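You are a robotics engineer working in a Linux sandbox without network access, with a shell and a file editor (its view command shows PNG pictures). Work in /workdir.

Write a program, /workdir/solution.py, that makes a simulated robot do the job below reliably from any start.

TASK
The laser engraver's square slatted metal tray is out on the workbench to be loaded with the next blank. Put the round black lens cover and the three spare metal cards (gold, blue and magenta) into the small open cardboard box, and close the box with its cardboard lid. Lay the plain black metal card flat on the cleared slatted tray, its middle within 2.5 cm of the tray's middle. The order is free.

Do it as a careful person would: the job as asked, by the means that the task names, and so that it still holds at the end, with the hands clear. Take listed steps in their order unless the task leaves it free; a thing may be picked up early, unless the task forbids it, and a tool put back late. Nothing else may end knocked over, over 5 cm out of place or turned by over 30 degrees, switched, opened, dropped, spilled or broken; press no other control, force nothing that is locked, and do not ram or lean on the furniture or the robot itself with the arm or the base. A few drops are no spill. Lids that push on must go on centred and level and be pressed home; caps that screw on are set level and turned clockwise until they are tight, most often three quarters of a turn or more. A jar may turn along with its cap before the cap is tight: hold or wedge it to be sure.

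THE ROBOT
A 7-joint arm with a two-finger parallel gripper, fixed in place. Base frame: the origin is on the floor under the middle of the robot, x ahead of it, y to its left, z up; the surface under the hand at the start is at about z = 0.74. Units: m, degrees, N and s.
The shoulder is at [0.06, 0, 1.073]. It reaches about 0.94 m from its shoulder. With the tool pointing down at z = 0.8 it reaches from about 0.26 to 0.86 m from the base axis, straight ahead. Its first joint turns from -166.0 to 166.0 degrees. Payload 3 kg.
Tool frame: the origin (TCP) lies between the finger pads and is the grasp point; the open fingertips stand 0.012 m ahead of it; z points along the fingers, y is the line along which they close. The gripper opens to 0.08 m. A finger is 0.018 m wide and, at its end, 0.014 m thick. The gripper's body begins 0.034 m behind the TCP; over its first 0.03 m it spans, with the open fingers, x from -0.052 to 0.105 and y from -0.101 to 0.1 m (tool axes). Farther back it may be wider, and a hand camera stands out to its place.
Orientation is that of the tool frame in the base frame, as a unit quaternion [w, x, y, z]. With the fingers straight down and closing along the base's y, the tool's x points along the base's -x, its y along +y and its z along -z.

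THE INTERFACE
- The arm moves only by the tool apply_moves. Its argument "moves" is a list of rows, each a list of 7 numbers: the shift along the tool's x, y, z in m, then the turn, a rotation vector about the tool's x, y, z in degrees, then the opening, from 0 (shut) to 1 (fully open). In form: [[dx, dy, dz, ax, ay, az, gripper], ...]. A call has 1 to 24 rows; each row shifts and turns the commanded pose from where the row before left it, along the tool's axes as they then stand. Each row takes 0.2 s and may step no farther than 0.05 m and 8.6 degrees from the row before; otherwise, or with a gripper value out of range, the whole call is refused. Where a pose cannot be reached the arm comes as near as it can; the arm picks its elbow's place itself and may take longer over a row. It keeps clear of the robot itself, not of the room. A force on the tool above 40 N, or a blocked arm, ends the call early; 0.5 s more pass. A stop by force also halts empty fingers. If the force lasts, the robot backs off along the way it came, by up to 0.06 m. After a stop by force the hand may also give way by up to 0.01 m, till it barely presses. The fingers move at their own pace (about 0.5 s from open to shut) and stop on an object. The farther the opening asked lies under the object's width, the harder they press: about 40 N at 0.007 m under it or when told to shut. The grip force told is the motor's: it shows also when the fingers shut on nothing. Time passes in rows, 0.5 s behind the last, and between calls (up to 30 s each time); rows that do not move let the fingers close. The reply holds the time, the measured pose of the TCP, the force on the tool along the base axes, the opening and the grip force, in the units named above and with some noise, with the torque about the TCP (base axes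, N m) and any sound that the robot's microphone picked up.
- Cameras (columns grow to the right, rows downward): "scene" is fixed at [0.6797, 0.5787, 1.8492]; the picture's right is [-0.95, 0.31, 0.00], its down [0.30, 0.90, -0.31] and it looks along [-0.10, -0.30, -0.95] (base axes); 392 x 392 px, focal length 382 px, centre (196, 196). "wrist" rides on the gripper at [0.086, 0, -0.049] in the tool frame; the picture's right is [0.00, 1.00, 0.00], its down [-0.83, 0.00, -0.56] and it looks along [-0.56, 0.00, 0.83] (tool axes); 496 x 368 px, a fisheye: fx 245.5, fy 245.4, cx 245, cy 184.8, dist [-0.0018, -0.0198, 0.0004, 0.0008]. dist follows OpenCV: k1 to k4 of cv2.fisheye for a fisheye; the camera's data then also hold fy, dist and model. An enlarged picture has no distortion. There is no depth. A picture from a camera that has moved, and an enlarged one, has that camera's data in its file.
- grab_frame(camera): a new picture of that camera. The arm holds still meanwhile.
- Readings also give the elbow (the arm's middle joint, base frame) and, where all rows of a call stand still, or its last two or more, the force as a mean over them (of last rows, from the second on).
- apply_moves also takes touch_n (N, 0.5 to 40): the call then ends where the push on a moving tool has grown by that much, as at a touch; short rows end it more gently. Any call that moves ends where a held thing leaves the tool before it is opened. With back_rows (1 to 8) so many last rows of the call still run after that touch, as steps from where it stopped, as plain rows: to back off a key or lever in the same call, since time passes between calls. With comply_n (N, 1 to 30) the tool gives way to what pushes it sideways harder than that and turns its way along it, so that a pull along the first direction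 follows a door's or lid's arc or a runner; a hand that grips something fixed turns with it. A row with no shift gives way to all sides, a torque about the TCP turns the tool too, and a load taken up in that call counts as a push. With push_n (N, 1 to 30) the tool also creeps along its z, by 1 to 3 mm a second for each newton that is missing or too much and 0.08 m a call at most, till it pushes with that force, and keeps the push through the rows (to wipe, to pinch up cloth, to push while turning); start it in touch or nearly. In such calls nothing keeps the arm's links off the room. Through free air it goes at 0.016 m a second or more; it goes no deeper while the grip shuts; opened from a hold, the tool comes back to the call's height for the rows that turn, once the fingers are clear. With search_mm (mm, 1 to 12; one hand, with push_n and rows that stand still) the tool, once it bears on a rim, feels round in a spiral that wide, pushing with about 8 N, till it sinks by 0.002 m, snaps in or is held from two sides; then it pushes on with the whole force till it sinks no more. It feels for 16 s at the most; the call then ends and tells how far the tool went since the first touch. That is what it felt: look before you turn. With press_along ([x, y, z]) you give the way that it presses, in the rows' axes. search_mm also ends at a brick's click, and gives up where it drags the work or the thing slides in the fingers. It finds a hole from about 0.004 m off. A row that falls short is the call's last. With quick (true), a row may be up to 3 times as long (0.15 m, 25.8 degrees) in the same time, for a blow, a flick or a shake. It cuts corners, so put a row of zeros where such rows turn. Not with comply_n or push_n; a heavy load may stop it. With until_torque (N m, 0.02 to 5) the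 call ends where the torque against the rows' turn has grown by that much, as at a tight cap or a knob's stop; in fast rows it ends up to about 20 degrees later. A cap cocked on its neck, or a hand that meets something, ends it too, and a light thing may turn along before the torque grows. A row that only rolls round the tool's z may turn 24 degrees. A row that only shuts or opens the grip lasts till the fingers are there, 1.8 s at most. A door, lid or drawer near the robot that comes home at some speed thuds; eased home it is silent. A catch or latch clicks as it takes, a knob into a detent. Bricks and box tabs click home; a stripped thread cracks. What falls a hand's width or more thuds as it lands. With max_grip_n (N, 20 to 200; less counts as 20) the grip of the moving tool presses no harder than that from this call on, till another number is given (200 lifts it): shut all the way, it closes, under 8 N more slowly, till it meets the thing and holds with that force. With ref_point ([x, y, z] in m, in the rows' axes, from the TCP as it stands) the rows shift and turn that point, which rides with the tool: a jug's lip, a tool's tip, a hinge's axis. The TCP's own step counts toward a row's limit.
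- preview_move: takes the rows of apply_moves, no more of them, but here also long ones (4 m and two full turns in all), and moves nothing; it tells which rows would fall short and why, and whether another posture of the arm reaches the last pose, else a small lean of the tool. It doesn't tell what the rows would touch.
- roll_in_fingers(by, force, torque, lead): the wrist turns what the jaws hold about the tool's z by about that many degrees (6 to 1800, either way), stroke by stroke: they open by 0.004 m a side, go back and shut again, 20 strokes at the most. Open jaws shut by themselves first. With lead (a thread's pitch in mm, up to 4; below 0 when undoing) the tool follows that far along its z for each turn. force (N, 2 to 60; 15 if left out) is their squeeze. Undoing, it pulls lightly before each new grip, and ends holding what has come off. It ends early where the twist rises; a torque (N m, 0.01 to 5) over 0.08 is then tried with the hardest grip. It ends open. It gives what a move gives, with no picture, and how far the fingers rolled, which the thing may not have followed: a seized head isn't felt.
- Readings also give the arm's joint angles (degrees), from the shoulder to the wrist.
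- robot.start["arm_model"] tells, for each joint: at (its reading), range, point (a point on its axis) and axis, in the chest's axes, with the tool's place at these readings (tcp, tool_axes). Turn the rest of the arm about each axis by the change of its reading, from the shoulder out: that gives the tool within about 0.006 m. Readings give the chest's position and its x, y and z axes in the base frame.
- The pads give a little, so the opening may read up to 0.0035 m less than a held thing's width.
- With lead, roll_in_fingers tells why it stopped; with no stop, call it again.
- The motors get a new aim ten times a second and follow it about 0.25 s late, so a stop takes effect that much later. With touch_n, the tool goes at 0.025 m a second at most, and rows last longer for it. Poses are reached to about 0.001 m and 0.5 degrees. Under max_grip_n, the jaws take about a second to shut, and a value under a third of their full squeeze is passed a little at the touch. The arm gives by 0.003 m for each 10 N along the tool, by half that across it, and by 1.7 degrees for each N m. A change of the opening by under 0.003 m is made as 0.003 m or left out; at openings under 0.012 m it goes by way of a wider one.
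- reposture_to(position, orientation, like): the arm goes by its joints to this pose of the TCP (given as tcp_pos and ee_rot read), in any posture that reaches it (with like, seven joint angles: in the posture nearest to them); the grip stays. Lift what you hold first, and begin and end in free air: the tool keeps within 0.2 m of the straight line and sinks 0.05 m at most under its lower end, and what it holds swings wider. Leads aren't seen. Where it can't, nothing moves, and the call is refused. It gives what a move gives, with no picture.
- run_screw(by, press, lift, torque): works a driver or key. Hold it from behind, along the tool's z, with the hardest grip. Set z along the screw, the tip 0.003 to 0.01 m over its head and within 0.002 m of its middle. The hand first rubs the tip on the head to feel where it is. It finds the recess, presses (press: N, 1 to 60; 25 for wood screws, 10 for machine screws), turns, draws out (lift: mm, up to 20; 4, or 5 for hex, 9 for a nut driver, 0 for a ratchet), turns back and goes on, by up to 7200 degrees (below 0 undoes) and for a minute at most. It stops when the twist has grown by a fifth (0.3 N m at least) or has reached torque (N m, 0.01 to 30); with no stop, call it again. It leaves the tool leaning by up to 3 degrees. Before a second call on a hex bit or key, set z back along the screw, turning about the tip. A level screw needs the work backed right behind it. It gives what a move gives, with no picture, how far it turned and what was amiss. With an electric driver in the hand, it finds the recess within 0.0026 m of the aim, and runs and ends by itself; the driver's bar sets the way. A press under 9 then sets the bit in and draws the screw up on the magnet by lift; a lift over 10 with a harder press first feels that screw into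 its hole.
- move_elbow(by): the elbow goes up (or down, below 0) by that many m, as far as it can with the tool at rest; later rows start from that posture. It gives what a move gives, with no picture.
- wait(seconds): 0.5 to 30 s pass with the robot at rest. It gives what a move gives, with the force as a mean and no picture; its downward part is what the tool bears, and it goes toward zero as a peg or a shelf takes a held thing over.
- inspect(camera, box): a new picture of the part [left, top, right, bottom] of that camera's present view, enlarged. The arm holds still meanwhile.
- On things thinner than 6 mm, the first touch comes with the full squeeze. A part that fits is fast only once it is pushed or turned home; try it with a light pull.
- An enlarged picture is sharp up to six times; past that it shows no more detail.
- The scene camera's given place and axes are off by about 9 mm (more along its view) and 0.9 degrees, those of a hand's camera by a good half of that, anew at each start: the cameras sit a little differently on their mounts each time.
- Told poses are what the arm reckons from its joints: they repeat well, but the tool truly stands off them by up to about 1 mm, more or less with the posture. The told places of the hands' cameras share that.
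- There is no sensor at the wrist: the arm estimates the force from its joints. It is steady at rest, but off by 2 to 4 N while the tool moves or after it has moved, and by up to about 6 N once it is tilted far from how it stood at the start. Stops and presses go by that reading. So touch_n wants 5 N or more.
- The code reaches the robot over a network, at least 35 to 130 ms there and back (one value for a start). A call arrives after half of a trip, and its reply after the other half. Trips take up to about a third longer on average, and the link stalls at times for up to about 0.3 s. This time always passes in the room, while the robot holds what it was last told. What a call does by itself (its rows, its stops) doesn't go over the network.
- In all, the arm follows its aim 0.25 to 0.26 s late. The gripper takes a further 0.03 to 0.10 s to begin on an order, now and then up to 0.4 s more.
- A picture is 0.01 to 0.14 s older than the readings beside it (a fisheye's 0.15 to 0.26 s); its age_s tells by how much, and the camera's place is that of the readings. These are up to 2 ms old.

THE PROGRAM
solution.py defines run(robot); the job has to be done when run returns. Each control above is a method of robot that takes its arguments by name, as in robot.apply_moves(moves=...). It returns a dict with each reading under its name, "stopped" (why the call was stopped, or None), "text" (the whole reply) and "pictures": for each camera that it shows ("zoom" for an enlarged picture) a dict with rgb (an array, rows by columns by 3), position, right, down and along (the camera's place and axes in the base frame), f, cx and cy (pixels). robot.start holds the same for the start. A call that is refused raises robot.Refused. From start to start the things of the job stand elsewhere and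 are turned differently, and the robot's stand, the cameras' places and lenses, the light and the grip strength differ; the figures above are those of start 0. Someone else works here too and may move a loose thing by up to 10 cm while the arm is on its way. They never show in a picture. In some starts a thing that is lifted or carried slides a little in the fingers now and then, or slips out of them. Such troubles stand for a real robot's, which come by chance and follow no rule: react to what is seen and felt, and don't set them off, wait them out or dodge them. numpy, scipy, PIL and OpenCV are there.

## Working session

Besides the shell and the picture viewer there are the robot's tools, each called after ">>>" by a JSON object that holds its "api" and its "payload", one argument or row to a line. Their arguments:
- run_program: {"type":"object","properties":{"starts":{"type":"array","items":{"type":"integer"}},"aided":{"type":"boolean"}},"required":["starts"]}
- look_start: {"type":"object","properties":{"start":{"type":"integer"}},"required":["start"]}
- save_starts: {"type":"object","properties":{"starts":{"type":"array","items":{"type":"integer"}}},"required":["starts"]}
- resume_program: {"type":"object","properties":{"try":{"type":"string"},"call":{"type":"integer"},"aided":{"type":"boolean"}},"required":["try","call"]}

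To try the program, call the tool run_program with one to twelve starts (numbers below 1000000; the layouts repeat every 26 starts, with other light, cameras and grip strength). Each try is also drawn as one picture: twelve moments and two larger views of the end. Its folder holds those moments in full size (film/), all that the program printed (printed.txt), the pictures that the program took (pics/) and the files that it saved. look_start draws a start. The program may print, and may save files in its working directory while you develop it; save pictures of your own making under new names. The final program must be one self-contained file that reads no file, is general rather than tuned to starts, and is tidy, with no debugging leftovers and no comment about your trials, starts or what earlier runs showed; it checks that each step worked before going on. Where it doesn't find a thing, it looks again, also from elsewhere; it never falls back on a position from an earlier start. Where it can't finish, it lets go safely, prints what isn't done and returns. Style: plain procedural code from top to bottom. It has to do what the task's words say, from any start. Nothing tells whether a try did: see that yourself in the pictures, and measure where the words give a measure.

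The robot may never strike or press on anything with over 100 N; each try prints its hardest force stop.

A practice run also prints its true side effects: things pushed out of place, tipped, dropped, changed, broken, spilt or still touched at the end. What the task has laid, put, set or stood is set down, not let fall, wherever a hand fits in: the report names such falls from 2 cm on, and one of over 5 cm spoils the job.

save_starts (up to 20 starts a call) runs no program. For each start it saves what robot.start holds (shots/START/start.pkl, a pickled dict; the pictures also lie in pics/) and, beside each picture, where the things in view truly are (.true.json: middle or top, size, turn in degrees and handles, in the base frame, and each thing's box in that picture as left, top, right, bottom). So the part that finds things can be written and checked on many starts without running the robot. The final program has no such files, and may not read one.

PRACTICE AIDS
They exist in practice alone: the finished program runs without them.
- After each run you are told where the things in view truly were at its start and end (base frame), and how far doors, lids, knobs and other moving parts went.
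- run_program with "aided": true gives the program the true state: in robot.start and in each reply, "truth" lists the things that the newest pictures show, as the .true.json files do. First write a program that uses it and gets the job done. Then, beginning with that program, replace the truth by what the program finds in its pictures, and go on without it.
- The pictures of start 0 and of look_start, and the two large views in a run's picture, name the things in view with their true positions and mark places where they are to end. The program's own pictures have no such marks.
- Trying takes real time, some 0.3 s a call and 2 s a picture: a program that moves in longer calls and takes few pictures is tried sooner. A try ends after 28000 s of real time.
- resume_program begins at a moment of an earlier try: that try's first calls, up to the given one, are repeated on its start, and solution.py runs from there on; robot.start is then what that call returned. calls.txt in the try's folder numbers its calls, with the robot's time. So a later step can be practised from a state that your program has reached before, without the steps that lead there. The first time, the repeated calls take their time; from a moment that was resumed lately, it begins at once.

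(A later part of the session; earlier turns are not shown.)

```bash
cd /workdir && ls && wc -l src/*.py && cat build.sh && cat src/a_head.py src/b_vision.py src/c_spot.py
```

```text
__pycache__
build.sh
dev
pics
runs
shots
solution.py
src
start0
   71 src/a_head.py
   53 src/b_vision.py
  202 src/c_spot.py
   96 src/d_motion.py
   92 src/e_find.py
  171 src/f_flat.py
  170 src/g_lid.py
   41 src/h_run.py
  896 total
#!/bin/sh
cd /workdir; cat src/*.py > solution.py
if [ -n "$1" ]; then for f in "$@"; do cat dev/$f.py >> solution.py; done; fi
python3 -m py_compile solution.py && wc -l solution.py
"""Pack the lens cover and three cards into the box, close it, and lay the black card on the tray."""
import itertools

import cv2
import numpy as np
from scipy.optimize import least_squares
from scipy.spatial.transform import Rotation

UP = np.array([0.0, 0.0, 1.0])
SHOULDER = np.array([0.06, 0.0, 0.0])
BENCH = 0.74
TIP = 0.0124          # from the TCP to the fingertips
REACH = 0.78          # from the shoulder, with the tool pointing down
CARDS = ('magenta card', 'blue card', 'gold card', 'black card')
SIZE = {'cover': (0.067, 0.067, 0.008), 'tray': (0.126, 0.126, 0.015), 'box': (0.135, 0.135, 0.035),
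        'lid': (0.143, 0.143, 0.016), **{card: (0.086, 0.054, 0.001) for card in CARDS}}
RIM = BENCH + SIZE['box'][2]
HALF_LID = SIZE['lid'][0] / 2
OVERHANG = 0.028      # of the pinched point of the lid, beyond the bench's edge
PITCH = 27            # of the held lid; with less, the hand would meet the bench
HUES = {'magenta card': (305, 340), 'blue card': (200, 235), 'gold card': (38, 60), 'box': (20, 40), 'lid': (20, 40)}

# robot, reply: the robot and its last reply; aim, width: what it was last told; mount: correction of the hand camera;
# seen: the last known (place, yaw) of each thing; edge: inward normal and offset of the bench's front edge.
S = {}


class Trouble(Exception):
    """A step did not work."""


class Missing(Trouble):
    """A thing is nowhere to be seen."""


# ---------------------------------------------------------------- geometry

def heading(yaw):
    return np.array([np.cos(np.radians(yaw)), np.sin(np.radians(yaw)), 0.0])


def turned(axis, degrees):
    return Rotation.from_rotvec(np.radians(degrees) * np.asarray(axis)).as_matrix()


def flat(p):
    return np.array([p[0], p[1], 0.0])


def bearing(p):
    return np.degrees(np.arctan2(p[1] - SHOULDER[1], p[0] - SHOULDER[0]))


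def radius(p):
    return np.linalg.norm(flat(p) - SHOULDER)


def distance(p, q):
    return np.linalg.norm(flat(p) - flat(q))


def nearest(yaw, wanted, period):
    """The angle, of yaw plus whole periods, that lies nearest to the wanted one."""
    return wanted + (yaw - wanted + period / 2) % period - period / 2


def pointing_down(yaw, lean=0.0):
    """Fingers down, closing across the yaw, camera behind; lean swings the fingertips ahead."""
    return turned(UP, yaw) @ turned((0, 1, 0), -lean) @ np.diag([-1.0, 1.0, -1.0])


# ---------------------------------------------------------------- pictures

def project(view, points):
    """Pixel places (column, row) of points given in the base frame."""
    origin, axes = view['position'], view['axes']
    if view['fisheye']:
        origin = origin + axes @ S['mount'][:3]
        axes = axes @ Rotation.from_rotvec(S['mount'][3:]).as_matrix()
    x, y, z = np.moveaxis((points - origin) @ axes, -1, 0)
    if view['fisheye']:
        off_axis = np.hypot(x, y) + 1e-12
        angle = np.minimum(np.arctan2(off_axis, z), 1.5)
        scale = angle * np.polyval([*view['dist'][::-1], 1.0], angle ** 2) / off_axis
    else:
        scale = 1 / np.maximum(z, 1e-3)
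    return np.stack([view['cx'] - 0.5 + view['f'] * x * scale,
                     view['cy'] - 0.5 + view.get('fy', view['f']) * y * scale], -1)


def make_view(picture):
    """A picture with its colours taken relative to the bench's white, and a mask of what shows the room."""
    view = dict(picture, position=np.array(picture['position'], float), fisheye=picture.get('model') == 'fisheye',
                axes=np.array([picture['right'], picture['down'], picture['along']], float).T)
    rgb = picture['rgb'].astype(np.float32)
    rows, columns = np.indices(rgb.shape[:2])
    view['valid'] = np.ones(rgb.shape[:2], np.float32)
    if view['fisheye']:
        fingertips = view['cy'] + 0.285 * view['f']
        view['valid'][(np.hypot(columns - view['cx'], rows - view['cy']) > 0.96 * view['f']) | (rows > fingertips)] = 0
    pale = rgb[(view['valid'] > 0) & (rgb.min(2) >= 0.65 * rgb.max(2))]
    level = pale.min(1)
    white = np.median(pale[level >= 0.85 * np.percentile(level, 92)], 0) + 1
    view['rgb'] = rgb / white.astype(np.float32)
    return view


def sample(image, pixels, interpolation=cv2.INTER_LINEAR):
    return cv2.remap(image, pixels.astype(np.float32), None, interpolation)


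def ramp(value, low, high):
    return np.clip((value - low) / (high - low), 0, 1).astype(np.float32)


def top_view(view, centre, span, height, cell):
    """The picture laid onto a level plane: colours, validity and the base-frame place of each cell."""
    steps = cell * np.arange(-round(span / cell), round(span / cell) + 1)
    x, y = np.meshgrid(centre[0] + steps, centre[1] + steps)
    places = np.dstack([x, y, np.full_like(x, height)])
    pixels = project(view, places)
    return sample(view['rgb'], pixels), sample(view['valid'], pixels, cv2.INTER_NEAREST), places


def disc(metres, cell):
    return cv2.getStructuringElement(cv2.MORPH_ELLIPSE, (int(metres / cell) | 1,) * 2)


def roughness(grey, cell):
    """How fast the brightness changes, per millimetre."""
    grey = cv2.GaussianBlur(grey, (0, 0), 0.0012 / cell)
    return np.hypot(*np.gradient(grey)) * (0.001 / cell)


def likeness(name, rgb, cell):
    """For each cell of a top view, how much it looks like that thing, from 0 to 1."""
    hue, saturation, value = cv2.split(cv2.cvtColor(rgb, cv2.COLOR_RGB2HSV))
    if name in HUES:
        low, high = HUES[name]
        return (ramp(hue, low - 4, low) * ramp(hue, high + 4, high) * ramp(saturation, 0.18, 0.34)
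                * ramp(value, 0.06, 0.14))
    colourless = ramp(saturation * value, 0.25, 0.15)
    if name == 'black card':
        return colourless * ramp(value, 0.42, 0.2)
    if name == 'cover':
        return colourless * ramp(value, 0.7, 0.5) * ramp(roughness(value, cell), 0.012, 0.004)
    grey = colourless * ramp(cv2.morphologyEx(value, cv2.MORPH_OPEN, disc(0.014, cell)), 0.85, 0.65)
    striped = cv2.morphologyEx(ramp(roughness(value, cell), 0.003, 0.009), cv2.MORPH_CLOSE, disc(0.01, cell))
    return grey * striped if cell < 0.003 else grey


def stencil(name, yaw, cell):
    """Weights that give the mean within a thing's outline less the mean just outside it."""
    length, width, _ = SIZE[name]
    margin = 0.02 if length > 0.1 else 0.01
    reach = int((np.hypot(length, width) / 2 + 1.5 * margin) / cell)
    x, y = cell * np.mgrid[-reach:reach + 1, -reach:reach + 1][::-1]
    c, s, _ = heading(yaw)
    beyond = np.maximum(np.abs(c * x + s * y) - length / 2, np.abs(c * y - s * x) - width / 2)
    if name == 'cover':
        beyond = np.hypot(x, y) - length / 2 + 0.002
    inside = ramp(beyond, cell / 2, -cell / 2)
    ring = ramp(beyond, margin + cell / 2, margin - cell / 2) - inside
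    if name in ('box', 'tray'):
        inside *= beyond > -0.02
    return inside / inside.sum() - ring / ring.sum()


def spot(name, views, centre, span, cell, floor=BENCH):
    """The best matches of a thing that lies on that floor, as (score, place, yaw), best first."""
    height = floor + SIZE[name][2] * (0.7 if name in ('box', 'tray') else 1)
    layers = []
    for view in views:
        rgb, valid, places = top_view(view, centre, span + SIZE[name][0], height, cell)
        layers.append(np.where(valid > 0, likeness(name, rgb, cell), -1))
    layer = np.max(layers, 0)
    layer[layer < 0] = 0.3
    yaws = np.arange(0, {'cover': 1}.get(name, 180 if name in CARDS else 90), 2 if cell < 0.003 else 10)
    scores = np.array([cv2.filter2D(layer, -1, stencil(name, yaw, cell)) for yaw in yaws])
    best = scores.max(0)
    best[np.linalg.norm(places[..., :2] - centre[:2], axis=2) > span] = 0
    found = []
    for _ in range(4):
        at = np.unravel_index(best.argmax(), best.shape)
        found.append((float(best[at]), flat(places[at]), float(yaws[scores[:, at[0], at[1]].argmax()])))
        best[np.linalg.norm(places - places[at], axis=2) < 0.08] = 0
    return found


def is_plain(view, place, yaw):
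    """Whether a cardboard square shows one even face, as the lid does and the open box does not."""
    x, y = np.meshgrid(np.linspace(-0.058, 0.058, 24), np.linspace(-0.058, 0.058, 24))
    points = place + x[..., None] * heading(yaw) + y[..., None] * heading(yaw + 90) + UP * (BENCH + 0.018)
    shade = np.log(sample(view['rgb'], project(view, points))[..., 0] + 0.05)
    terms = np.c_[np.ones(x.size), x.ravel(), y.ravel()]
    return np.mean(np.abs(shade.ravel() - terms @ np.linalg.lstsq(terms, shade.ravel(), rcond=None)[0])) < 0.08


def outline(view, centre, axes, size):
    """Points on the silhouette of a block in its own frame, with the edge's direction and the way outward."""
    eye, half = (view['position'] - centre) @ axes, np.array(size) / 2
    points = []
    for along, signs in itertools.product(range(3), itertools.product((-1, 1), repeat=2)):
        across = [(along + 1) % 3, (along + 2) % 3]
        facing = signs * eye[across] > half[across]
        if facing[0] != facing[1]:
            outward = np.zeros(3)
            outward[across] = signs
            for step in np.arange(0.004 - half[along], half[along] - 0.003, 0.004):
                points.append([outward * half + np.eye(3)[along] * step, np.eye(3)[along], outward])
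    return np.moveaxis(np.array(points), 1, 0)


def cardboard_edges(view, centre, axes, size, reach):
    """Silhouette points of a cardboard block, their normals in the picture, where the edge is seen along those,
    and how many points were in view."""
    points, along, outward = outline(view, centre, axes, size)
    pixels, ahead, outside = (project(view, centre + (points + 1e-4 * way) @ axes.T) for way in (0, along, outward))
    normals = (ahead - pixels)[:, ::-1] * (1, -1)
    normals /= np.linalg.norm(normals, axis=1, keepdims=True) + 1e-12
    normals *= np.sign(np.sum(normals * (outside - pixels), 1, keepdims=True))
    offsets = np.arange(-reach - 3, reach + 3.1, 0.5)
    lines = pixels[:, None] + offsets[:, None] * normals[:, None]
    rgb = sample(view['rgb'], lines)
    tint = ((rgb[..., 0] - rgb[..., 2]) / (rgb.sum(2) + 0.1)).clip(0, 0.25)
    tint *= (rgb[..., 1] > rgb[..., 2] - 0.05)
    drop = cv2.filter2D(tint, -1, np.array([[1, 2, 3, 3, 2, 0, -2, -3, -3, -2, -1]]) / 11)[:, 5:-5]
    peak = drop[:, 1:-1].argmax(1) + 1
    before, at, after = (drop[np.arange(len(peak)), peak + k] for k in (-1, 0, 1))
    shift = offsets[5 + peak] + 0.25 * np.clip((before - after) / np.minimum(before - 2 * at + after, -1e-6), -1, 1)
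    in_view = sample(view['valid'], pixels[:, None], cv2.INTER_NEAREST)[:, 0] > 0
    keep = in_view & (at > 0.06)
    return points[keep], normals[keep], (np.sum(pixels * normals, 1) + shift)[keep], in_view.sum()


def fit_block(views, size, pose_of, start, leeway, reaches=(14, 7, 3, 2), with_mount=False):
    """Fit pose_of(values) -> (centre, axes) to a cardboard block's outline, and the camera's mount too if asked.
    Gives the values and the share of the visible outline that agrees."""
    count, mount = len(start), S['mount']
    first = np.r_[start, mount] if with_mount else np.array(start, float)
    scale = np.r_[leeway, [0.006] * 3, [0.012] * 3] if with_mount else np.array(leeway, float)

    def misses(steps, edges):
        values = first + steps * scale
        S['mount'] = values[count:] if with_mount else mount
        centre, axes = pose_of(values[:count])
        return np.concatenate([np.sum(project(view, centre + points @ axes.T) * normals, 1) - seen
                               for view, (points, normals, seen, _) in zip(views, edges)] + [steps])

    steps, miss, edges = np.zeros(len(first)), [], []
    for reach in reaches:
        edges = [cardboard_edges(view, *pose_of((first + steps * scale)[:count]), size, reach) for view in views]
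        steps = least_squares(misses, steps, args=(edges,), loss='cauchy', f_scale=reach / 4, max_nfev=20).x
        miss = misses(steps, edges)[:-len(steps)]
    return (first + steps * scale)[:count], np.sum(np.abs(miss) < 1) / max(30, sum(edge[3] for edge in edges))


def fit_standing(name, views, place, yaw, **options):
    """The exact (place, yaw) of the box or the lid standing on the bench, and how well its outline agrees."""
    def pose_of(values):
        return flat(values) + UP * (BENCH + SIZE[name][2] / 2), turned(UP, values[2])

    values, agreement = fit_block(views, SIZE[name], pose_of, [*place[:2], yaw], (0.02, 0.02, 10), **options)
    return flat(values), values[2], agreement


def front_edge(views, yaws, near=None):
    """The bench's edge that faces the robot, as the longest straight step from dark to bright (close to the point
    near, if that is given): the yaw of its inward normal, and its offset along that."""
    cell, points, slopes = 0.002, [], []
    for view in views:
        rgb, valid, places = top_view(view, view['position'], 0.4, BENCH, cell)
        down, across = np.gradient(ramp(rgb.min(2), 0.45, 0.85))
        keep = (cv2.erode(valid, disc(0.01, cell)) > 0) & (np.hypot(down, across) > 0.03)
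        points.append(places[keep])
        slopes.append(np.c_[across[keep], down[keep], 0 * down[keep]])
    points, slopes = np.vstack(points), np.vstack(slopes)
    offsets, lines = np.arange(-2000, 2000) / 1000, []
    for yaw in yaws:
        normal = heading(yaw)
        votes = np.bincount(np.round(1000 * (points @ normal + 2)).astype(int), slopes @ normal, len(offsets))
        votes = np.convolve(votes, [1, 2, 3, 4, 3, 2, 1], 'same')
        if near is not None:
            votes[np.abs(offsets - near @ normal) > 0.02] = 0
        lines.append((votes.max(), yaw, offsets[votes.argmax()]))
    return max(lines)[1:]


def depth(places):
    """How far behind the bench's front edge."""
    return places @ heading(S['edge'][0]) - S['edge'][1]


def within(places, centre, yaw, half_length, half_width):
    return (np.abs((places - centre) @ turned(UP, yaw))[..., :2] < (half_length, half_width)).all(-1)


def covers(name, places, margin=0.0):
    """Whether those places lie in the footprint of a thing where it was last seen."""
    if name not in S['seen']:
        return np.zeros(np.shape(places)[:-1], bool)
    return within(places, *S['seen'][name], SIZE[name][0] / 2 + margin, SIZE[name][1] / 2 + margin)


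def floor_under(name, place):
    """The height of what a card or the cover lies on at that place."""
    below = [SIZE[other][2] for other in ('tray', 'lid') if SIZE[name][0] < 0.1 and covers(other, place)]
    return BENCH + max(below, default=0)


def clutter(view, name):
    """Places round a thing that are not bare bench, and places where something tall may stand."""
    cell = 0.003
    rgb, valid, places = top_view(view, S['seen'][name][0], 0.3, BENCH, cell)
    _, saturation, value = cv2.split(cv2.cvtColor(rgb, cv2.COLOR_RGB2HSV))
    coloured = (saturation > 0.3) & (value > 0.15)
    busy = (coloured | (value < 0.45) | (roughness(value, cell) > 0.012)) & (cv2.erode(valid, disc(0.012, cell)) > 0)
    low = cv2.dilate(coloured.astype(np.uint8), disc(0.04, cell)) > 0
    for other in ('tray', 'black card', 'cover'):
        low |= covers(other, places, 0.025)
    tall = cv2.morphologyEx((busy & ~low & (depth(places) > 0.03)).astype(np.uint8), cv2.MORPH_OPEN, disc(0.01, cell))
    eye = view['position']
    tall = places[tall > 0] + (eye - places[tall > 0]) * 0.04 / (eye[2] - BENCH)
    return places[busy & ~covers(name, places, 0.007)], tall
```

```bash
cd /workdir && cat src/d_motion.py src/e_find.py src/f_flat.py
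```

```text
# ---------------------------------------------------------------- moving

def measured():
    w, x, y, z = S['reply']['ee_rot']
    return np.array(S['reply']['tcp_pos'], float), Rotation.from_quat([x, y, z, w]).as_matrix()


def holding():
    return S['reply']['finger_force'] > 3 and S['reply']['width'] > 0.008


def move(place=None, axes=None, width=None, step=0.045, turn=8, rest=0, **options):
    """One straight move from the pose last aimed at. Gives the reason why it stopped early, or None."""
    start, now = S['aim']
    place = start if place is None else place
    axes = now if axes is None else axes
    shift, spin = place - start, Rotation.from_matrix(now.T @ axes).as_rotvec()
    count = int(max(1, np.ceil(np.linalg.norm(shift) / step), np.ceil(np.degrees(np.linalg.norm(spin)) / turn)))
    widths = np.broadcast_to(S['width'] if width is None else width, count if np.ndim(width) == 0 else len(width))
    count, S['width'] = len(widths), widths[-1]
    rows = []
    for opening in widths / 0.08:
        rows.append([*(now.T @ shift / count), *np.degrees(spin / count), opening])
        now = now @ Rotation.from_rotvec(spin / count).as_matrix()
    rows = np.array(rows + [[0] * 6 + rows[-1][6:]] * rest).tolist()
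    for first in range(0, len(rows), 24):
        S['reply'] = S['robot'].apply_moves(moves=rows[first:first + 24], **options)
        if S['reply']['stopped']:
            break
    stopped = S['reply']['stopped']
    if not stopped:
        S['aim'] = place, axes
    elif 'touch_n' in options:
        S['aim'] = start + shift * ((measured()[0] - start) @ shift) / (shift @ shift), axes
    else:
        S['aim'] = measured()
    return stopped


def go(place=None, axes=None, width=None, **options):
    """A move that has to arrive."""
    for _ in range(2):
        stopped = move(place, axes, width, **options)
        if stopped:
            raise Trouble(f'the arm {stopped}')
        (place, axes), (here, here_axes) = S['aim'], measured()
        if np.linalg.norm(here - place) < 0.004 and Rotation.from_matrix(here_axes.T @ axes).magnitude() < 0.035:
            return
        S['aim'], width = (here, here_axes), None
    raise Trouble('the arm cannot reach a pose')


def shift_by(way, **options):
    go(S['aim'][0] + way, **options)


def feel_down(lowest, force=5):
    """Lower the hand till it touches, its tips to that height at most. Gives the height that the tips came to."""
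    move(flat(S['aim'][0]) + UP * (lowest + TIP), step=0.004, touch_n=force)
    return measured()[0][2] - TIP


def reaching(place, yaw):
    """Fingers down at that yaw, leaning outward as far as the distance calls for."""
    lean = np.interp(radius(place), [0.775, 0.82, 0.845, 0.865], [0, 10, 20, 30])
    return turned(heading(bearing(place) + 90), -lean) @ pointing_down(yaw)


def travel(place, axes, width=None, **options):
    """Go over the things on the bench to a pose, turning the wrist the way that keeps clear of its stop."""
    here, now = S['aim']
    clear = BENCH + 0.12
    if here[2] < clear - 0.01:
        go(flat(here) + UP * clear)
    above = flat(place) + UP * max(place[2], clear)
    if Rotation.from_matrix(now.T @ axes).magnitude() > 2:
        middle = (S['aim'][0] + above) / 2
        go(middle, reaching(middle, bearing(middle)), width)
    if place[2] < clear:
        go(above, axes, width)
    go(place, axes, width, **options)


def grab(camera='wrist'):
    return make_view(S['robot'].grab_frame(camera=camera)['pictures'][camera])


def look_at(place, height=0.2, turn=0, ahead=0.6):
    """A hand picture from that height over the bench, with the place so many camera heights ahead of the camera."""
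    yaw = bearing(place) + turn
    offset = flat(place) - heading(yaw) * (ahead * (height + 0.049) - 0.086) - SHOULDER
    offset *= np.clip(np.linalg.norm(offset), 0.27, 0.73) / np.linalg.norm(offset)
    travel(SHOULDER + offset + UP * (BENCH + height), pointing_down(yaw), rest=2)
    return grab()


# ---------------------------------------------------------------- finding things

def survey():
    """Wide views of the work area: the hand camera from three sides, and the scene camera past the arm."""
    views = []
    for side in (35, 0, -35):
        yaw = S['ahead'] + side
        travel(SHOULDER + 0.52 * heading(yaw) + UP * (BENCH + 0.36), pointing_down(yaw), 0.08, rest=1)
        views += [grab(), grab('scene')] if side else [grab()]
    return views


def guesses(name, views):
    """Places where wide views show something like that thing, likeliest first."""
    found = []
    for view in views:
        for score, place, yaw in spot(name, [view], SHOULDER + 0.45 * heading(S['ahead']), 0.7, 0.004):
            if score > 0.4 and radius(place) < 0.97 and is_that(name, view, place, yaw):
                found.append((score - 2 * max(0, radius(place) - 0.8), place, yaw))
    places = []
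    for _, place, yaw in sorted(found, key=lambda guess: -guess[0]):
        if all(distance(place, other) > 0.06 for other, _ in places):
            places.append((place, yaw))
    return places[:3]


def is_that(name, view, place, yaw):
    """Tell apart things that look alike."""
    if 'edge' in S and depth(place) < -0.02:
        return False
    if name in ('box', 'lid'):
        return is_plain(view, place, yaw) == (name == 'lid')
    return name == 'tray' or not covers('box', place, -0.01)


def confirm(name, guess):
    """Look closely for a thing round a guessed place. Gives the view if it is there, and notes where it lies."""
    views = []
    for turn in (0, 0, 60, -60):
        view = look_at(guess, turn=turn)
        views = views + [view] if name == 'black card' else [view]
        found = [match for match in spot(name, views, guess, 0.13, 0.0015, floor_under(name, guess))
                 if match[0] > 0.2 and is_that(name, view, *match[1:])]
        if not found:
            if name == 'black card' and len(views) < 3:
                continue
            return None
        score, place, yaw = found[0]
        if floor_under(name, place) != floor_under(name, guess):
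            score, place, yaw = spot(name, views, place, 0.03, 0.0015, floor_under(name, place))[0]
        if name in ('box', 'lid'):
            place, yaw, score = fit_standing(name, views, place, yaw)
        moved, guess = distance(place, guess), place
        if moved < 0.04 and score > {'cover': 0.58, 'box': 0.6, 'lid': 0.6, 'tray': 0.62}.get(name, 0.78):
            S['seen'][name] = place, yaw
            return view
    return None


def find(name):
    """Find a thing where it was last seen, or else anywhere. Gives its place, its yaw and the view of it."""
    view = confirm(name, S['seen'][name][0]) if name in S['seen'] else None
    if view is None:
        for place, _ in guesses(name, survey()):
            view = view or confirm(name, place)
    if view is None:
        raise Missing(f'the {name} is not to be seen')
    return (*S['seen'][name], view)


def get_bearings():
    """Note roughly where everything lies, true up the hand camera on the lid, and find the bench's front edge."""
    wide = survey()
    for name in ('box', 'lid', 'tray', 'cover', *CARDS):
        for guess in guesses(name, wide)[:1]:
            S['seen'][name] = guess
    for _ in range(3):
        if 'lid' not in S['seen']:
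            find('lid')
        place, yaw = S['seen']['lid']
        views = [look_at(place, *pose) for pose in ((0.14, -75, 0.55), (0.3, -35, 0.15), (0.22, 0, 0.8),
                                                    (0.14, 75, 0.55), (0.2, 0, 0.6))]
        _, place, yaw = spot('lid', views[-1:], place, 0.13, 0.002)[0]
        place, yaw, agreement = fit_standing('lid', views, place, yaw, with_mount=True, reaches=(24, 12, 6, 3, 2))
        if agreement > 0.7:
            S['seen']['lid'] = place, yaw
            break
        S['mount'] = np.zeros(6)
        del S['seen']['lid']
    S['edge'] = front_edge([view for view in wide if view['fisheye']], S['ahead'] + np.arange(-45, 45, 0.25))


# ---------------------------------------------------------------- the cards and the cover

def drag(place, floor, way):
    """Slide a flat thing along by pressing the fingertips on it at that place."""
    axes = reaching(place, bearing(place))
    travel(place + UP * (floor + 0.04), axes, 0.014)
    if feel_down(floor - 0.004) < floor + 0.008:
        move(S['aim'][0] - UP * 0.002, rest=1)
        move(S['aim'][0] + way, step=0.004)
    shift_by(UP * 0.03)


def plan_grasp(name, place, yaw, view, must_slide):
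    """The shortest slide after which the fingers and the hand have room at a thing, then the point and yaw to take it."""
    busy, tall = clutter(view, name)
    if floor_under(name, place) > BENCH and not must_slide:
        busy = busy[:0]
    length, width, _ = SIZE[name]
    if name == 'cover':
        holds = [(0, bearing(place) + turn) for turn in (0, 30, -30, 60, -60, 90)]
    else:
        holds = [(along, nearest(yaw, bearing(place), 180)) for along in (0, -0.012, 0.012, -0.02, 0.02)]
    slides = [np.zeros(3)] * (not must_slide) + [far * heading(bearing(place) + turn)
                                                 for far in (0.03, 0.045, 0.06, 0.08, 0.1, 0.12)
                                                 for turn in (180, 150, 210, 120, 240, 90, 270, 45, 315, 0)]
    for slide in slides:
        spare = 0.008 * slide.any()
        if slide.any() and (depth(place + slide) < 0.05
                            or within(busy, place + slide, yaw, length / 2, width / 2).sum() > 5):
            continue
        for along, grasp_yaw in holds[:1] if slide.any() else holds:
            point = place + slide + along * heading(grasp_yaw)
            fingers = point + np.outer((-1, 1), heading(grasp_yaw + 90)) * (width / 2 + 0.014)
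            if (radius(point) < REACH - 2 * spare and depth(fingers).min() > 0.008 + spare
                    and within(busy, point, grasp_yaw, 0.011 + spare, width / 2 + 0.023 + spare).sum() < 3
                    and within(tall, point, grasp_yaw, 0.045 + spare, 0.104 + spare).sum() < 6):
                return slide, point, grasp_yaw
    grasp_yaw = holds[0][1]
    return heading(bearing(place)) * -0.05 * (radius(place) > REACH), place, grasp_yaw


def pick(name):
    """Take a card or the cover by its edges. Gives where its middle is from the TCP, along the hand's yaw."""
    failures = slides = 0
    for _ in range(10):
        place, yaw, view = find(name)
        floor = floor_under(name, place)
        slide, point, grasp_yaw = plan_grasp(name, place, yaw, view, must_slide=failures == 2)
        if slide.any() and (slides < 4 or radius(point) > REACH):
            nearer = heading(bearing(place)) * np.clip(radius(place) - 0.8, 0, 0.018)
            drag(place - nearer, floor + SIZE[name][2], slide)
            S['seen'][name] = place + slide, yaw
            failures, slides = 0, slides + 1
            continue
        width = SIZE[name][1]
        travel(point - slide + UP * (floor + 0.065), pointing_down(grasp_yaw), min(0.08, width + 0.014))
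        if feel_down(BENCH - 0.004) < floor + 0.005:
            S['picked'] = S['aim']
            if failures:
                move(S['aim'][0] - UP * 0.001)
            move(width=width - 0.003, rest=3)
            if holding() and abs(S['reply']['width'] - width) < 0.004:
                S['held'] = name
                return (place + slide - point) @ heading(grasp_yaw)
            move(width=min(0.08, width + 0.014), rest=1)
        failures += 1
    raise Trouble(f'the {name} cannot be picked up')


def carry(place, axes=None):
    """Move with a card or the cover in the hand, and note where it fell if it is lost on the way."""
    try:
        go(place, axes, step=0.025, turn=5, rest=1)
    finally:
        S['seen'][S['held']] = flat(measured()[0]), 0.0
    if not holding():
        raise Trouble(f'the {S["held"]} slipped from the fingers')


def carry_to(point, yaw):
    """Carry low, just over the height of the box's rim, and keep to the clear front of the bench on the way."""
    height = UP * (RIM + 0.008 + TIP)
    carry(flat(S['aim'][0]) + height)
    back = depth(point) - max(0.12, min(depth(S['aim'][0]), 0.2))
    via = point - heading(S['edge'][0]) * back if back > 0.05 else (flat(S['aim'][0]) + point) / 2
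    carry(via + height, pointing_down(bearing(via)))
    carry(point + height, reaching(point, yaw))


def release():
    """Open the fingers off a thing that has been set down, and draw them up."""
    name = S.pop('held')
    move(S['aim'][0] + UP * 0.0007)
    go(width=SIZE[name][1] + 0.007, rest=2)
    shift_by(UP * 0.06, step=0.02)


def put_back():
    """Set what the hand holds down again where it was picked up."""
    point, axes = S['picked']
    carry_to(flat(point), np.degrees(np.arctan2(-axes[1, 0], -axes[0, 0])))
    feel_down(BENCH - 0.004)
    release()


def shove(contact, way, height):
    """Push a straight wall at that point along the way, with the two open fingers side by side."""
    yaw = np.degrees(np.arctan2(way[1], way[0]))
    start = contact - heading(yaw) * 0.009
    axes = reaching(start, nearest(yaw, bearing(start), 180))
    travel(start + UP * (RIM + 0.04), axes, 0.08)
    if feel_down(height) > height + 0.003:
        raise Trouble('the fingers found no room beside what they were to push')
    shift_by(way, step=0.006)
    shift_by(-heading(yaw) * 0.004)
    shift_by(UP * 0.05)


def find_box():
    """Find the open box, and draw it a little nearer by the inside of its front wall if it is out of reach."""
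    for _ in range(3):
        place, yaw, view = find('box')
        yaw = nearest(yaw, bearing(place), 90)
        if radius(place) < 0.805:
            break
        pull = -heading(yaw) * (radius(place) - 0.795) / np.cos(np.radians(yaw - bearing(place)))
        shove(place - heading(yaw) * 0.055, pull - heading(yaw) * 0.01, RIM - 0.012)
        S['pulled'] += pull
        S['seen']['box'] = place + pull, yaw
    return place, yaw, view


def stow(name):
    """Put a card or the cover into the box, unless it lies there already."""
    box, yaw, view = find_box()
    if spot(name, [view], box, 0.05, 0.0015, BENCH + 0.003)[0][0] > 0.45:
        return True
    try:
        along = pick(name)
    except Missing:
        if name in S['stowed']:
            return True
        raise
    short = np.clip(radius(box) - 0.765, 0, 0.014)
    carry_to(box - heading(yaw) * (along + short), yaw)
    box, yaw, agreement = fit_standing('box', [grab()], box, yaw)
    if agreement < 0.55:
        raise Trouble('the box is not where it was')
    point = box - heading(yaw) * (along + short)
    carry(point + UP * S['aim'][0][2], reaching(point, yaw))
    if feel_down(BENCH - 0.002) > BENCH + 0.022:
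        raise Trouble(f'the {name} does not go down into the box')
    release()
    S['stowed'].add(name)
    return False


def lay_black_card():
    """Lay the black card on the middle of the tray, unless it lies there already."""
    tray, yaw, _ = find('tray')
    if covers('tray', S['seen'].get('black card', (SHOULDER,))[0], 0.03) and distance(find('black card')[0], tray) < 0.015:
        return True
    along = pick('black card')
    yaw = nearest(yaw, bearing(tray), 90)
    carry_to(tray - heading(yaw) * along, yaw)
    if abs(feel_down(BENCH + 0.006) - BENCH - SIZE['tray'][2]) > 0.005:
        raise Trouble('the tray is not where it was')
    release()
    return False
```

```bash
cd /workdir && cat src/g_lid.py src/h_run.py dev/debug.py
```

```text
# ---------------------------------------------------------------- the lid

def plan_lid(lid_yaw, box, box_yaw, slack):
    """How to hold the lid so that the arm reaches both the pinch at the bench's edge and the pose over the box:
    the lid's yaw at the edge, the corner to pinch (1 left, -1 right), the hand's yaw off the lid's, and the yaw of
    the lid over the box."""
    plans = []
    for swing, corner, turn in itertools.product(np.arange(29 - slack, 45 + slack), (1, -1), range(-45, 46)):
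        over_box = nearest(box_yaw, bearing(box) + swing - 5, 90)
        skew = bearing(box) + swing - over_box
        for lie in nearest(lid_yaw + turn - S['edge'][0], 0, 90) + np.array([0, -90, 90]):
            if (skew > -33 - slack and corner * skew < 3 + slack and -4 - slack < corner * lie < 60
                    and 2 - slack < lie + skew < 42 + slack):
                plans.append((abs(turn) + abs(skew) / 50, S['edge'][0] + lie, corner, skew, over_box))
    return min(plans)[1:]


def pinch_point(corner):
    """Where the TCP holds the lid, in the lid's own frame: at a corner, with a rim under the finger both ways."""
    return np.array([0.006 - HALF_LID, corner * (HALF_LID - 0.008), 0])


def overhang(place, yaw, corner):
    return -depth(place + turned(UP, yaw) @ pinch_point(corner))


def bring_lid_to_edge(box, box_yaw):
    """Slide the lid, too wide for the fingers, till one corner stands out over the bench's front edge."""
    first = None
    for _ in range(14):
        place, yaw, _ = find('lid')
        if first is None or distance(place, S['lid_expected']) > 0.04:
            first = place
            foot = place - heading(S['edge'][0]) * depth(place)
            view = look_at(foot + heading(S['edge'][0]) * 0.06, 0.2, S['edge'][0] - bearing(foot) - 75, 0.3)
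            S['edge'] = front_edge([view], S['edge'][0] + np.arange(-1.5, 1.6, 0.25), foot)
        wanted, corner, skew, over_box = plan_lid(yaw, box, box_yaw, 4)
        if abs(nearest(yaw, wanted, 90) - wanted) < 0.5 and abs(overhang(place, wanted, corner) - OVERHANG) < 0.004:
            return place, wanted, corner, skew, over_box
        wanted, corner, _, _ = plan_lid(yaw, box, box_yaw, 0)
        askew = abs(nearest(yaw, wanted, 90) - wanted)
        inward = heading(nearest(S['edge'][0] + 90, np.degrees(np.arctan2(*(S['seen']['tray'][0] - place)[1::-1])), 180))
        pushes = []
        for way, length in itertools.product(wanted + np.arange(0, 360, 90), np.arange(0.002, 0.12, 0.001)):
            end = place + heading(way) * length
            gap = 0.008 + 0.07 * np.sin(np.radians(askew))
            contact = place - heading(way) * (HALF_LID + gap)
            fingers = contact - heading(way) * 0.009 + np.outer((-0.047, 0.047), heading(way + 90))
            missing, aside = OVERHANG - overhang(end, wanted, corner), (end - first) @ inward
            if (radius(fingers.mean(0)) < REACH and missing > -0.001
                    and not any(covers(other, fingers, 0.016).any() or covers(other, end, 0.085)
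                                for other in ('box', 'tray'))):
                cost = abs(missing) + 2 * max(0, -aside, aside - 0.07) + 0.003 * askew * np.exp(-length / 0.04)
                pushes.append((cost + 0.01 * length, contact, heading(way) * (length + gap), end))
        cost, contact, way, end = min(pushes, key=lambda push: push[0], default=(1, None, None, None))
        missing = OVERHANG - overhang(place, wanted, corner)
        if missing > 0.04 and (cost > missing - 0.02 or radius(place) > 0.69) or not pushes:
            end = place - heading(S['edge'][0]) * np.clip(missing - 0.02, -0.03, 0.07)
            drag(place, BENCH + SIZE['lid'][2], end - place)
        else:
            shove(contact, way, BENCH + 0.005)
        S['seen']['lid'], S['lid_expected'] = (end, wanted), end
    raise Trouble('the lid cannot be brought to the edge')


def hold_lid_at(point, where, lid_axes, **options):
    """Move the hand so that this point of the held lid comes to that place, with the lid turned so."""
    pinch, hand_axes = S['grip']
    go(where + lid_axes @ (pinch - point), lid_axes @ hand_axes, **options)


def pinch_lid(place, yaw, corner, skew):
    """Pinch the lid's free corner with the hand level."""
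    hand_axes = turned(UP, skew) @ np.array([[0, 0, 1], [1, 0, 0], [0, 1, 0.0]])
    axes = turned(UP, yaw) @ hand_axes
    point = place + turned(UP, yaw) @ pinch_point(corner) + UP * (BENCH + SIZE['lid'][2] / 2)
    before = point - axes[:, 2] * 0.04
    S['reply'] = S['robot'].reposture_to(position=(before + UP * 0.18).tolist(),
                                         orientation=np.roll(Rotation.from_matrix(axes).as_quat(), 1).tolist(),
                                         like=[float(bearing(before) - 25), 30, 0, 130, 110, 80, -90])
    S['aim'] = measured() if S['reply']['stopped'] else (before + UP * 0.18, axes)
    go(before + UP * 0.11, axes, 0.045, step=0.03)
    go(before, step=0.005, touch_n=10)
    go(point, step=0.005, touch_n=10)
    go(width=0.02, rest=2)
    go(width=0.0, rest=3)
    if not (holding() and abs(S['reply']['width'] - SIZE['lid'][2]) < 0.004):
        go(width=0.045, rest=2)
        go(before, step=0.01)
        raise Trouble('the fingers missed the lid')
    S['held'], S['grip'] = 'lid', (pinch_point(corner), hand_axes)


def release_lid(yaw):
    """Let the lid's near end down on the lower finger, then draw that out."""
    del S['held']
    move(width=np.arange(0.0165, 0.067, 0.0033))
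    move(S['aim'][0] - heading(yaw) * 0.035, step=0.003)
    move(S['aim'][0] - heading(yaw) * 0.02 + UP * 0.07, step=0.02)


def hook_lid(place, yaw, corner, box, over_box):
    """Carry the lid nose down to the box, nest a far corner on the box's corner, and let it down."""
    low = -corner
    nose = np.array([HALF_LID - 0.002, low * (HALF_LID - 0.002), -SIZE['lid'][2] / 2])
    start = place + turned(UP, yaw) @ nose * (1, 1, 0)
    hold_lid_at(nose, start + UP * (BENCH + 0.012), turned(UP, yaw), step=0.006)
    hold_lid_at(nose, start + UP * (BENCH + 0.05), turned(UP, yaw) @ turned((0, 1, 0), PITCH), step=0.012, turn=3)

    def over_corner(ahead, aside, up, roll, **options):
        half = SIZE['box'][0] / 2
        where = box + turned(UP, over_box) @ (half + ahead, low * (half + aside), RIM + up)
        hold_lid_at(nose, where, turned(UP, over_box) @ turned((1, 0, 0), -low * roll) @ turned((0, 1, 0), PITCH),
                    **options)

    over_corner(0.009, 0.008, 0.035, 0, step=0.02, turn=3, rest=2)
    box, over_box, agreement = fit_standing('box', [grab()], box, over_box)
    if agreement < 0.45:
        raise Trouble('the box is not where it was')
    over_corner(0.009, 0.008, 0.012, 6, step=0.008, turn=2)
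    over_corner(0.009, 0.008, -0.01, 6, step=0.004)
    over_corner(0.0, 0.008, -0.01, 6, step=0.003)
    over_corner(0.0, 0.0, -0.01, 6, step=0.003)
    over_corner(-0.005, -0.004, -0.01, 6, step=0.002)
    over_corner(-0.005, -0.003, -0.01, 0, turn=1.5)
    over_corner(-0.007, -0.002, -0.011, 0, step=0.002, rest=1)
    S['seen']['box'] = box + turned(UP, over_box) @ (-0.007, -0.004 * low, 0), over_box
    release_lid(over_box)


def draw_lid(box, yaw):
    """With one finger against the box's wall and the other on the lid, shut the hand a little: this draws the lid
    against that yaw across the box, till its rim drops over the wall."""
    lean = 24
    axes = turned(UP, yaw) @ turned((0, 1, 0), -lean) @ pointing_down(-90)
    across = heading(yaw) * np.cos(np.radians(lean)) + UP * np.sin(np.radians(lean))
    point = box - heading(yaw) * (SIZE['box'][0] / 2 + 0.004) + UP * (RIM - 0.018) - axes[:, 2] * TIP + across * 0.035
    travel(point + UP * 0.045, axes, 0.07)
    if move(point - UP * 0.005, step=0.003, touch_n=5):
        move(S['aim'][0] - UP * 0.0007, rest=1)
        move(S['aim'][0] + UP * 0.0132 * across[2], width=0.07 - 0.0033 * np.arange(1, 9))
    shift_by(UP * 0.04 - heading(yaw) * 0.012, step=0.01)


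def lid_height(point, force):
    """How far the lid's top at that point stands above where it belongs."""
    travel(point + UP * (RIM + 0.05), reaching(point, bearing(point)), 0.0)
    height = feel_down(RIM - 0.004, force)
    shift_by(UP * 0.03)
    return height - (RIM + 0.004)


def close_box():
    """Put the lid on the box, unless it is closed already."""
    box, box_yaw, _ = find_box()
    place, yaw, corner, skew, over_box = bring_lid_to_edge(box, box_yaw)
    pinch_lid(place, yaw, corner, skew)
    hook_lid(place, yaw, corner, box, over_box)
    box, yaw = S['seen']['box']
    for _ in range(3):
        draw_lid(box, yaw)
        box = box + heading(yaw) * 0.007
        if lid_height(box, 9) < 0.003:
            if np.linalg.norm(S['pulled']) > 0.025:
                yaw = nearest(yaw, bearing(box), 90)
                shove(box - heading(yaw) * (HALF_LID + 0.012), heading(yaw) * (0.012 - S['pulled'] @ heading(yaw)), RIM - 0.015)
            return True
    raise Trouble('the lid does not drop onto the box')


# ---------------------------------------------------------------- the job

def free_hand():
    """Set down whatever is still held, and bring the hand up."""
    S['aim'] = measured()
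    if S.get('held') == 'lid' and holding():
        move(S['aim'][0] - UP * 0.1, step=0.005, touch_n=5)
        release_lid(np.degrees(np.arctan2(S['aim'][1][1, 2], S['aim'][1][0, 2])))
    elif S.get('held') and holding():
        put_back()
    S.pop('held', None)
    here = flat(S['aim'][0])
    move(here + UP * max(S['aim'][0][2], BENCH + 0.14), step=0.02)


def achieve(step, *arguments, tries=6):
    """Repeat a step till it finds its work done."""
    for _ in range(tries):
        try:
            if step(*arguments):
                return True
        except (Trouble, S['robot'].Refused) as trouble:
            print(f'Trying again: {trouble}')
            free_hand()
    return False


def run(robot):
    S.clear()
    S.update(robot=robot, reply=robot.start, width=0.08, mount=np.zeros(6), seen={}, stowed=set(), pulled=np.zeros(3))
    S['aim'] = measured()
    scene = make_view(robot.start['pictures']['scene'])
    S['ahead'] = bearing(scene['position'] + scene['axes'][:, 2] * (BENCH - scene['position'][2]) / scene['axes'][2, 2])
    get_bearings()
    undone = [f'the {name} is not in the box' for name in (*CARDS[:3], 'cover') if not achieve(stow, name)]
    if not achieve(lay_black_card):
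        undone.append('the black card is not on the tray')
    if undone or not achieve(close_box, tries=3):
        undone.append('the box is not closed')
    travel(SHOULDER + 0.4 * heading(S['ahead']) + UP * (BENCH + 0.3), pointing_down(S['ahead']), 0.08)
    print('Not done: ' + '; '.join(undone) if undone else 'Done.')


import functools, pickle, traceback
LOG = open('log.txt', 'w')
DEPTH = [0]
def fmt(x):
    if isinstance(x, dict): return 'V'
    if isinstance(x, np.ndarray): return 'R' if x.ndim > 1 else '(' + ','.join('%.0f' % (1000 * v) for v in x) + ')'
    if isinstance(x, (tuple, list)): return '[' + ' '.join(fmt(v) for v in x) + ']'
    if isinstance(x, (float, np.floating)): return '%.4g' % x
    return str(x)[:60]
def log(*a):
    print('%5.1f' % S['reply']['clock'], ' ' * DEPTH[0], *a, file=LOG, flush=True)
def traced(name, pre=False):
    f = globals()[name]
    @functools.wraps(f)
    def g(*a, **k):
        if pre: log(name, fmt(a))
        DEPTH[0] += 1
        try: r = f(*a, **k)
        except Exception as e:
            DEPTH[0] -= 1; log(name, 'RAISED', repr(e)[:150]); raise
        DEPTH[0] -= 1
        if not pre: log(name, fmt(a), '->', fmt(r))
        return r
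    globals()[name] = g
for n in ('stow', 'lay_black_card', 'close_box', 'drag', 'shove', 'pinch_lid', 'hook_lid', 'draw_lid', 'free_hand', 'survey', 'release_lid', 'pick'): traced(n, True)
for n in ('feel_down', 'fit_standing', 'plan_grasp', 'front_edge', 'lid_height', 'plan_lid'): traced(n)
_move, _grab, _confirm, _spot = move, grab, confirm, spot
def move(*a, **k):
    r = _move(*a, **k)
    if r and 'as much as was asked' not in r: log('STOP', r[:170], fmt(measured()[0]))
    if k.get('rest') == 3: log('grip', S['reply']['width'], S['reply']['finger_force'])
    return r
def spot(name, views, centre, span, cell, *a):
    r = _spot(name, views, centre, span, cell, *a)
    if cell < .003: log('spot', name, fmt(r[0]), '%.2f' % r[1][0])
    return r
SHOTS = []
def grab(camera='wrist'):
    r = S['robot'].grab_frame(camera=camera)
    S['truth'] = r.get('truth')
    SHOTS.append(dict(cam=r['pictures'][camera], truth=S['truth'], clock=S['reply']['clock'], aim=S['aim'], tool=measured(), mount=S['mount'].copy(), held=S.get('held'), grip=S.get('grip'), seen=dict(S['seen'])))
    return make_view(r['pictures'][camera])
def confirm(name, guess):
    r = _confirm(name, guess)
    if r is None: log('confirm FAILED', name, fmt(guess))
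    elif S.get('truth'):
        p, y = S['seen'][name]
        key = {'box': 'small', 'lid': 'box lid', 'tray': 'aluminium tray', 'cover': 'cover'}.get(name, 'metal card')
        T = [t for t in S['truth'] if key in t['name']]
        if T:
            t = min(T, key=lambda t: distance(t['centre'], p)); log('ERR', name, fmt((p - t['centre'])[:2]), '%.1f' % nearest(y - t['yaw'], 0, 90))
    return r
def tell(tag):
    r = S['robot'].grab_frame(camera='scene')
    if 'truth' in r: log('TRUE', tag, [(t['centre'], t['yaw'], t['tilt']) for t in r['truth'] if 'mailing' in t['name']])
def telling(name):
    f = globals()[name]
    def g(*a, **k):
        if 'truth' in S['robot'].start: tell('before ' + name)
        r = f(*a, **k)
        if 'truth' in S['robot'].start: tell('after ' + name); grab()
        return r
    globals()[name] = g
for n in ('pinch_lid', 'release_lid', 'draw_lid'): telling(n)
_run = run
def run(robot):
    try: _run(robot)
    finally:
        log('mount', fmt(S['mount']))
        pickle.dump(SHOTS, open('shots.pkl', 'wb'))
```

>>> {"api": "run_program", "payload": {
  "starts": [11],
  "aided": true
}}

```text
start 11: the program ran to its end; ended at 529 s after 363 calls; force stops 1, the hardest at 40 N; side effects: none; picture: runs/020_start11/film.png
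truly, at the start (base frame, m): black lens cover middle [0.269, 0.481, 0.759], turned -45.0 degrees; small mailing box middle [0.642, 0.502, 0.757], turned -45.0 degrees; metal card middle [0.076, 0.662, 0.74], turned -119.0 degrees; metal card middle [0.327, 0.334, 0.74], turned -70.0 degrees; metal card middle [0.41, 0.29, 0.74], turned -72.0 degrees; mailing box lid middle [0.584, 0.235, 0.748], turned 45.0 degrees; metal card middle [0.18, 0.719, 0.74], turned -45.0 degrees; slatted laser bed top [0.269, 0.481, 0.755], turned -44.0 degrees; slatted aluminium tray middle [0.269, 0.481, 0.747], turned -45.0 degrees
truly, at the end (base frame, m): black lens cover middle [0.641, 0.498, 0.75], turned -72.0 degrees; small mailing box middle [0.645, 0.501, 0.757], turned -45.0 degrees; metal card middle [0.639, 0.497, 0.746], turned 135.0 degrees; mailing box lid middle [0.584, 0.235, 0.748], turned 45.0 degrees; metal card middle [0.267, 0.476, 0.755], turned -46.0 degrees; slatted laser bed top [0.268, 0.481, 0.755], turned -44.0 degrees; slatted aluminium tray middle [0.268, 0.481, 0.747], turned -45.0 degrees
truly, parts that move: amber laser shield slides from 0 (shut) to 165 (open) mm: 165 at the start, 165 to 165 on the way, 165 at the end; laser power switch turns from -12 (shut) to 12 (open) degrees: 12 at the start, 12 to 12 on the way, 12 at the end
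Trying again: the arm stopped in row 12: the held thing left the tool; the commanded pose is now the measured one
Trying again: the arm stopped in row 7: the held thing left the tool; the commanded pose is now the measured one
Trying again: the black card is not to be seen
Trying again: the black card is not to be seen
Trying again: the black card is not to be seen
Trying again: the black card is not to be seen
Trying again: the black card is not to be seen
Not done: the black card is not on the tray; the box is not closed
```

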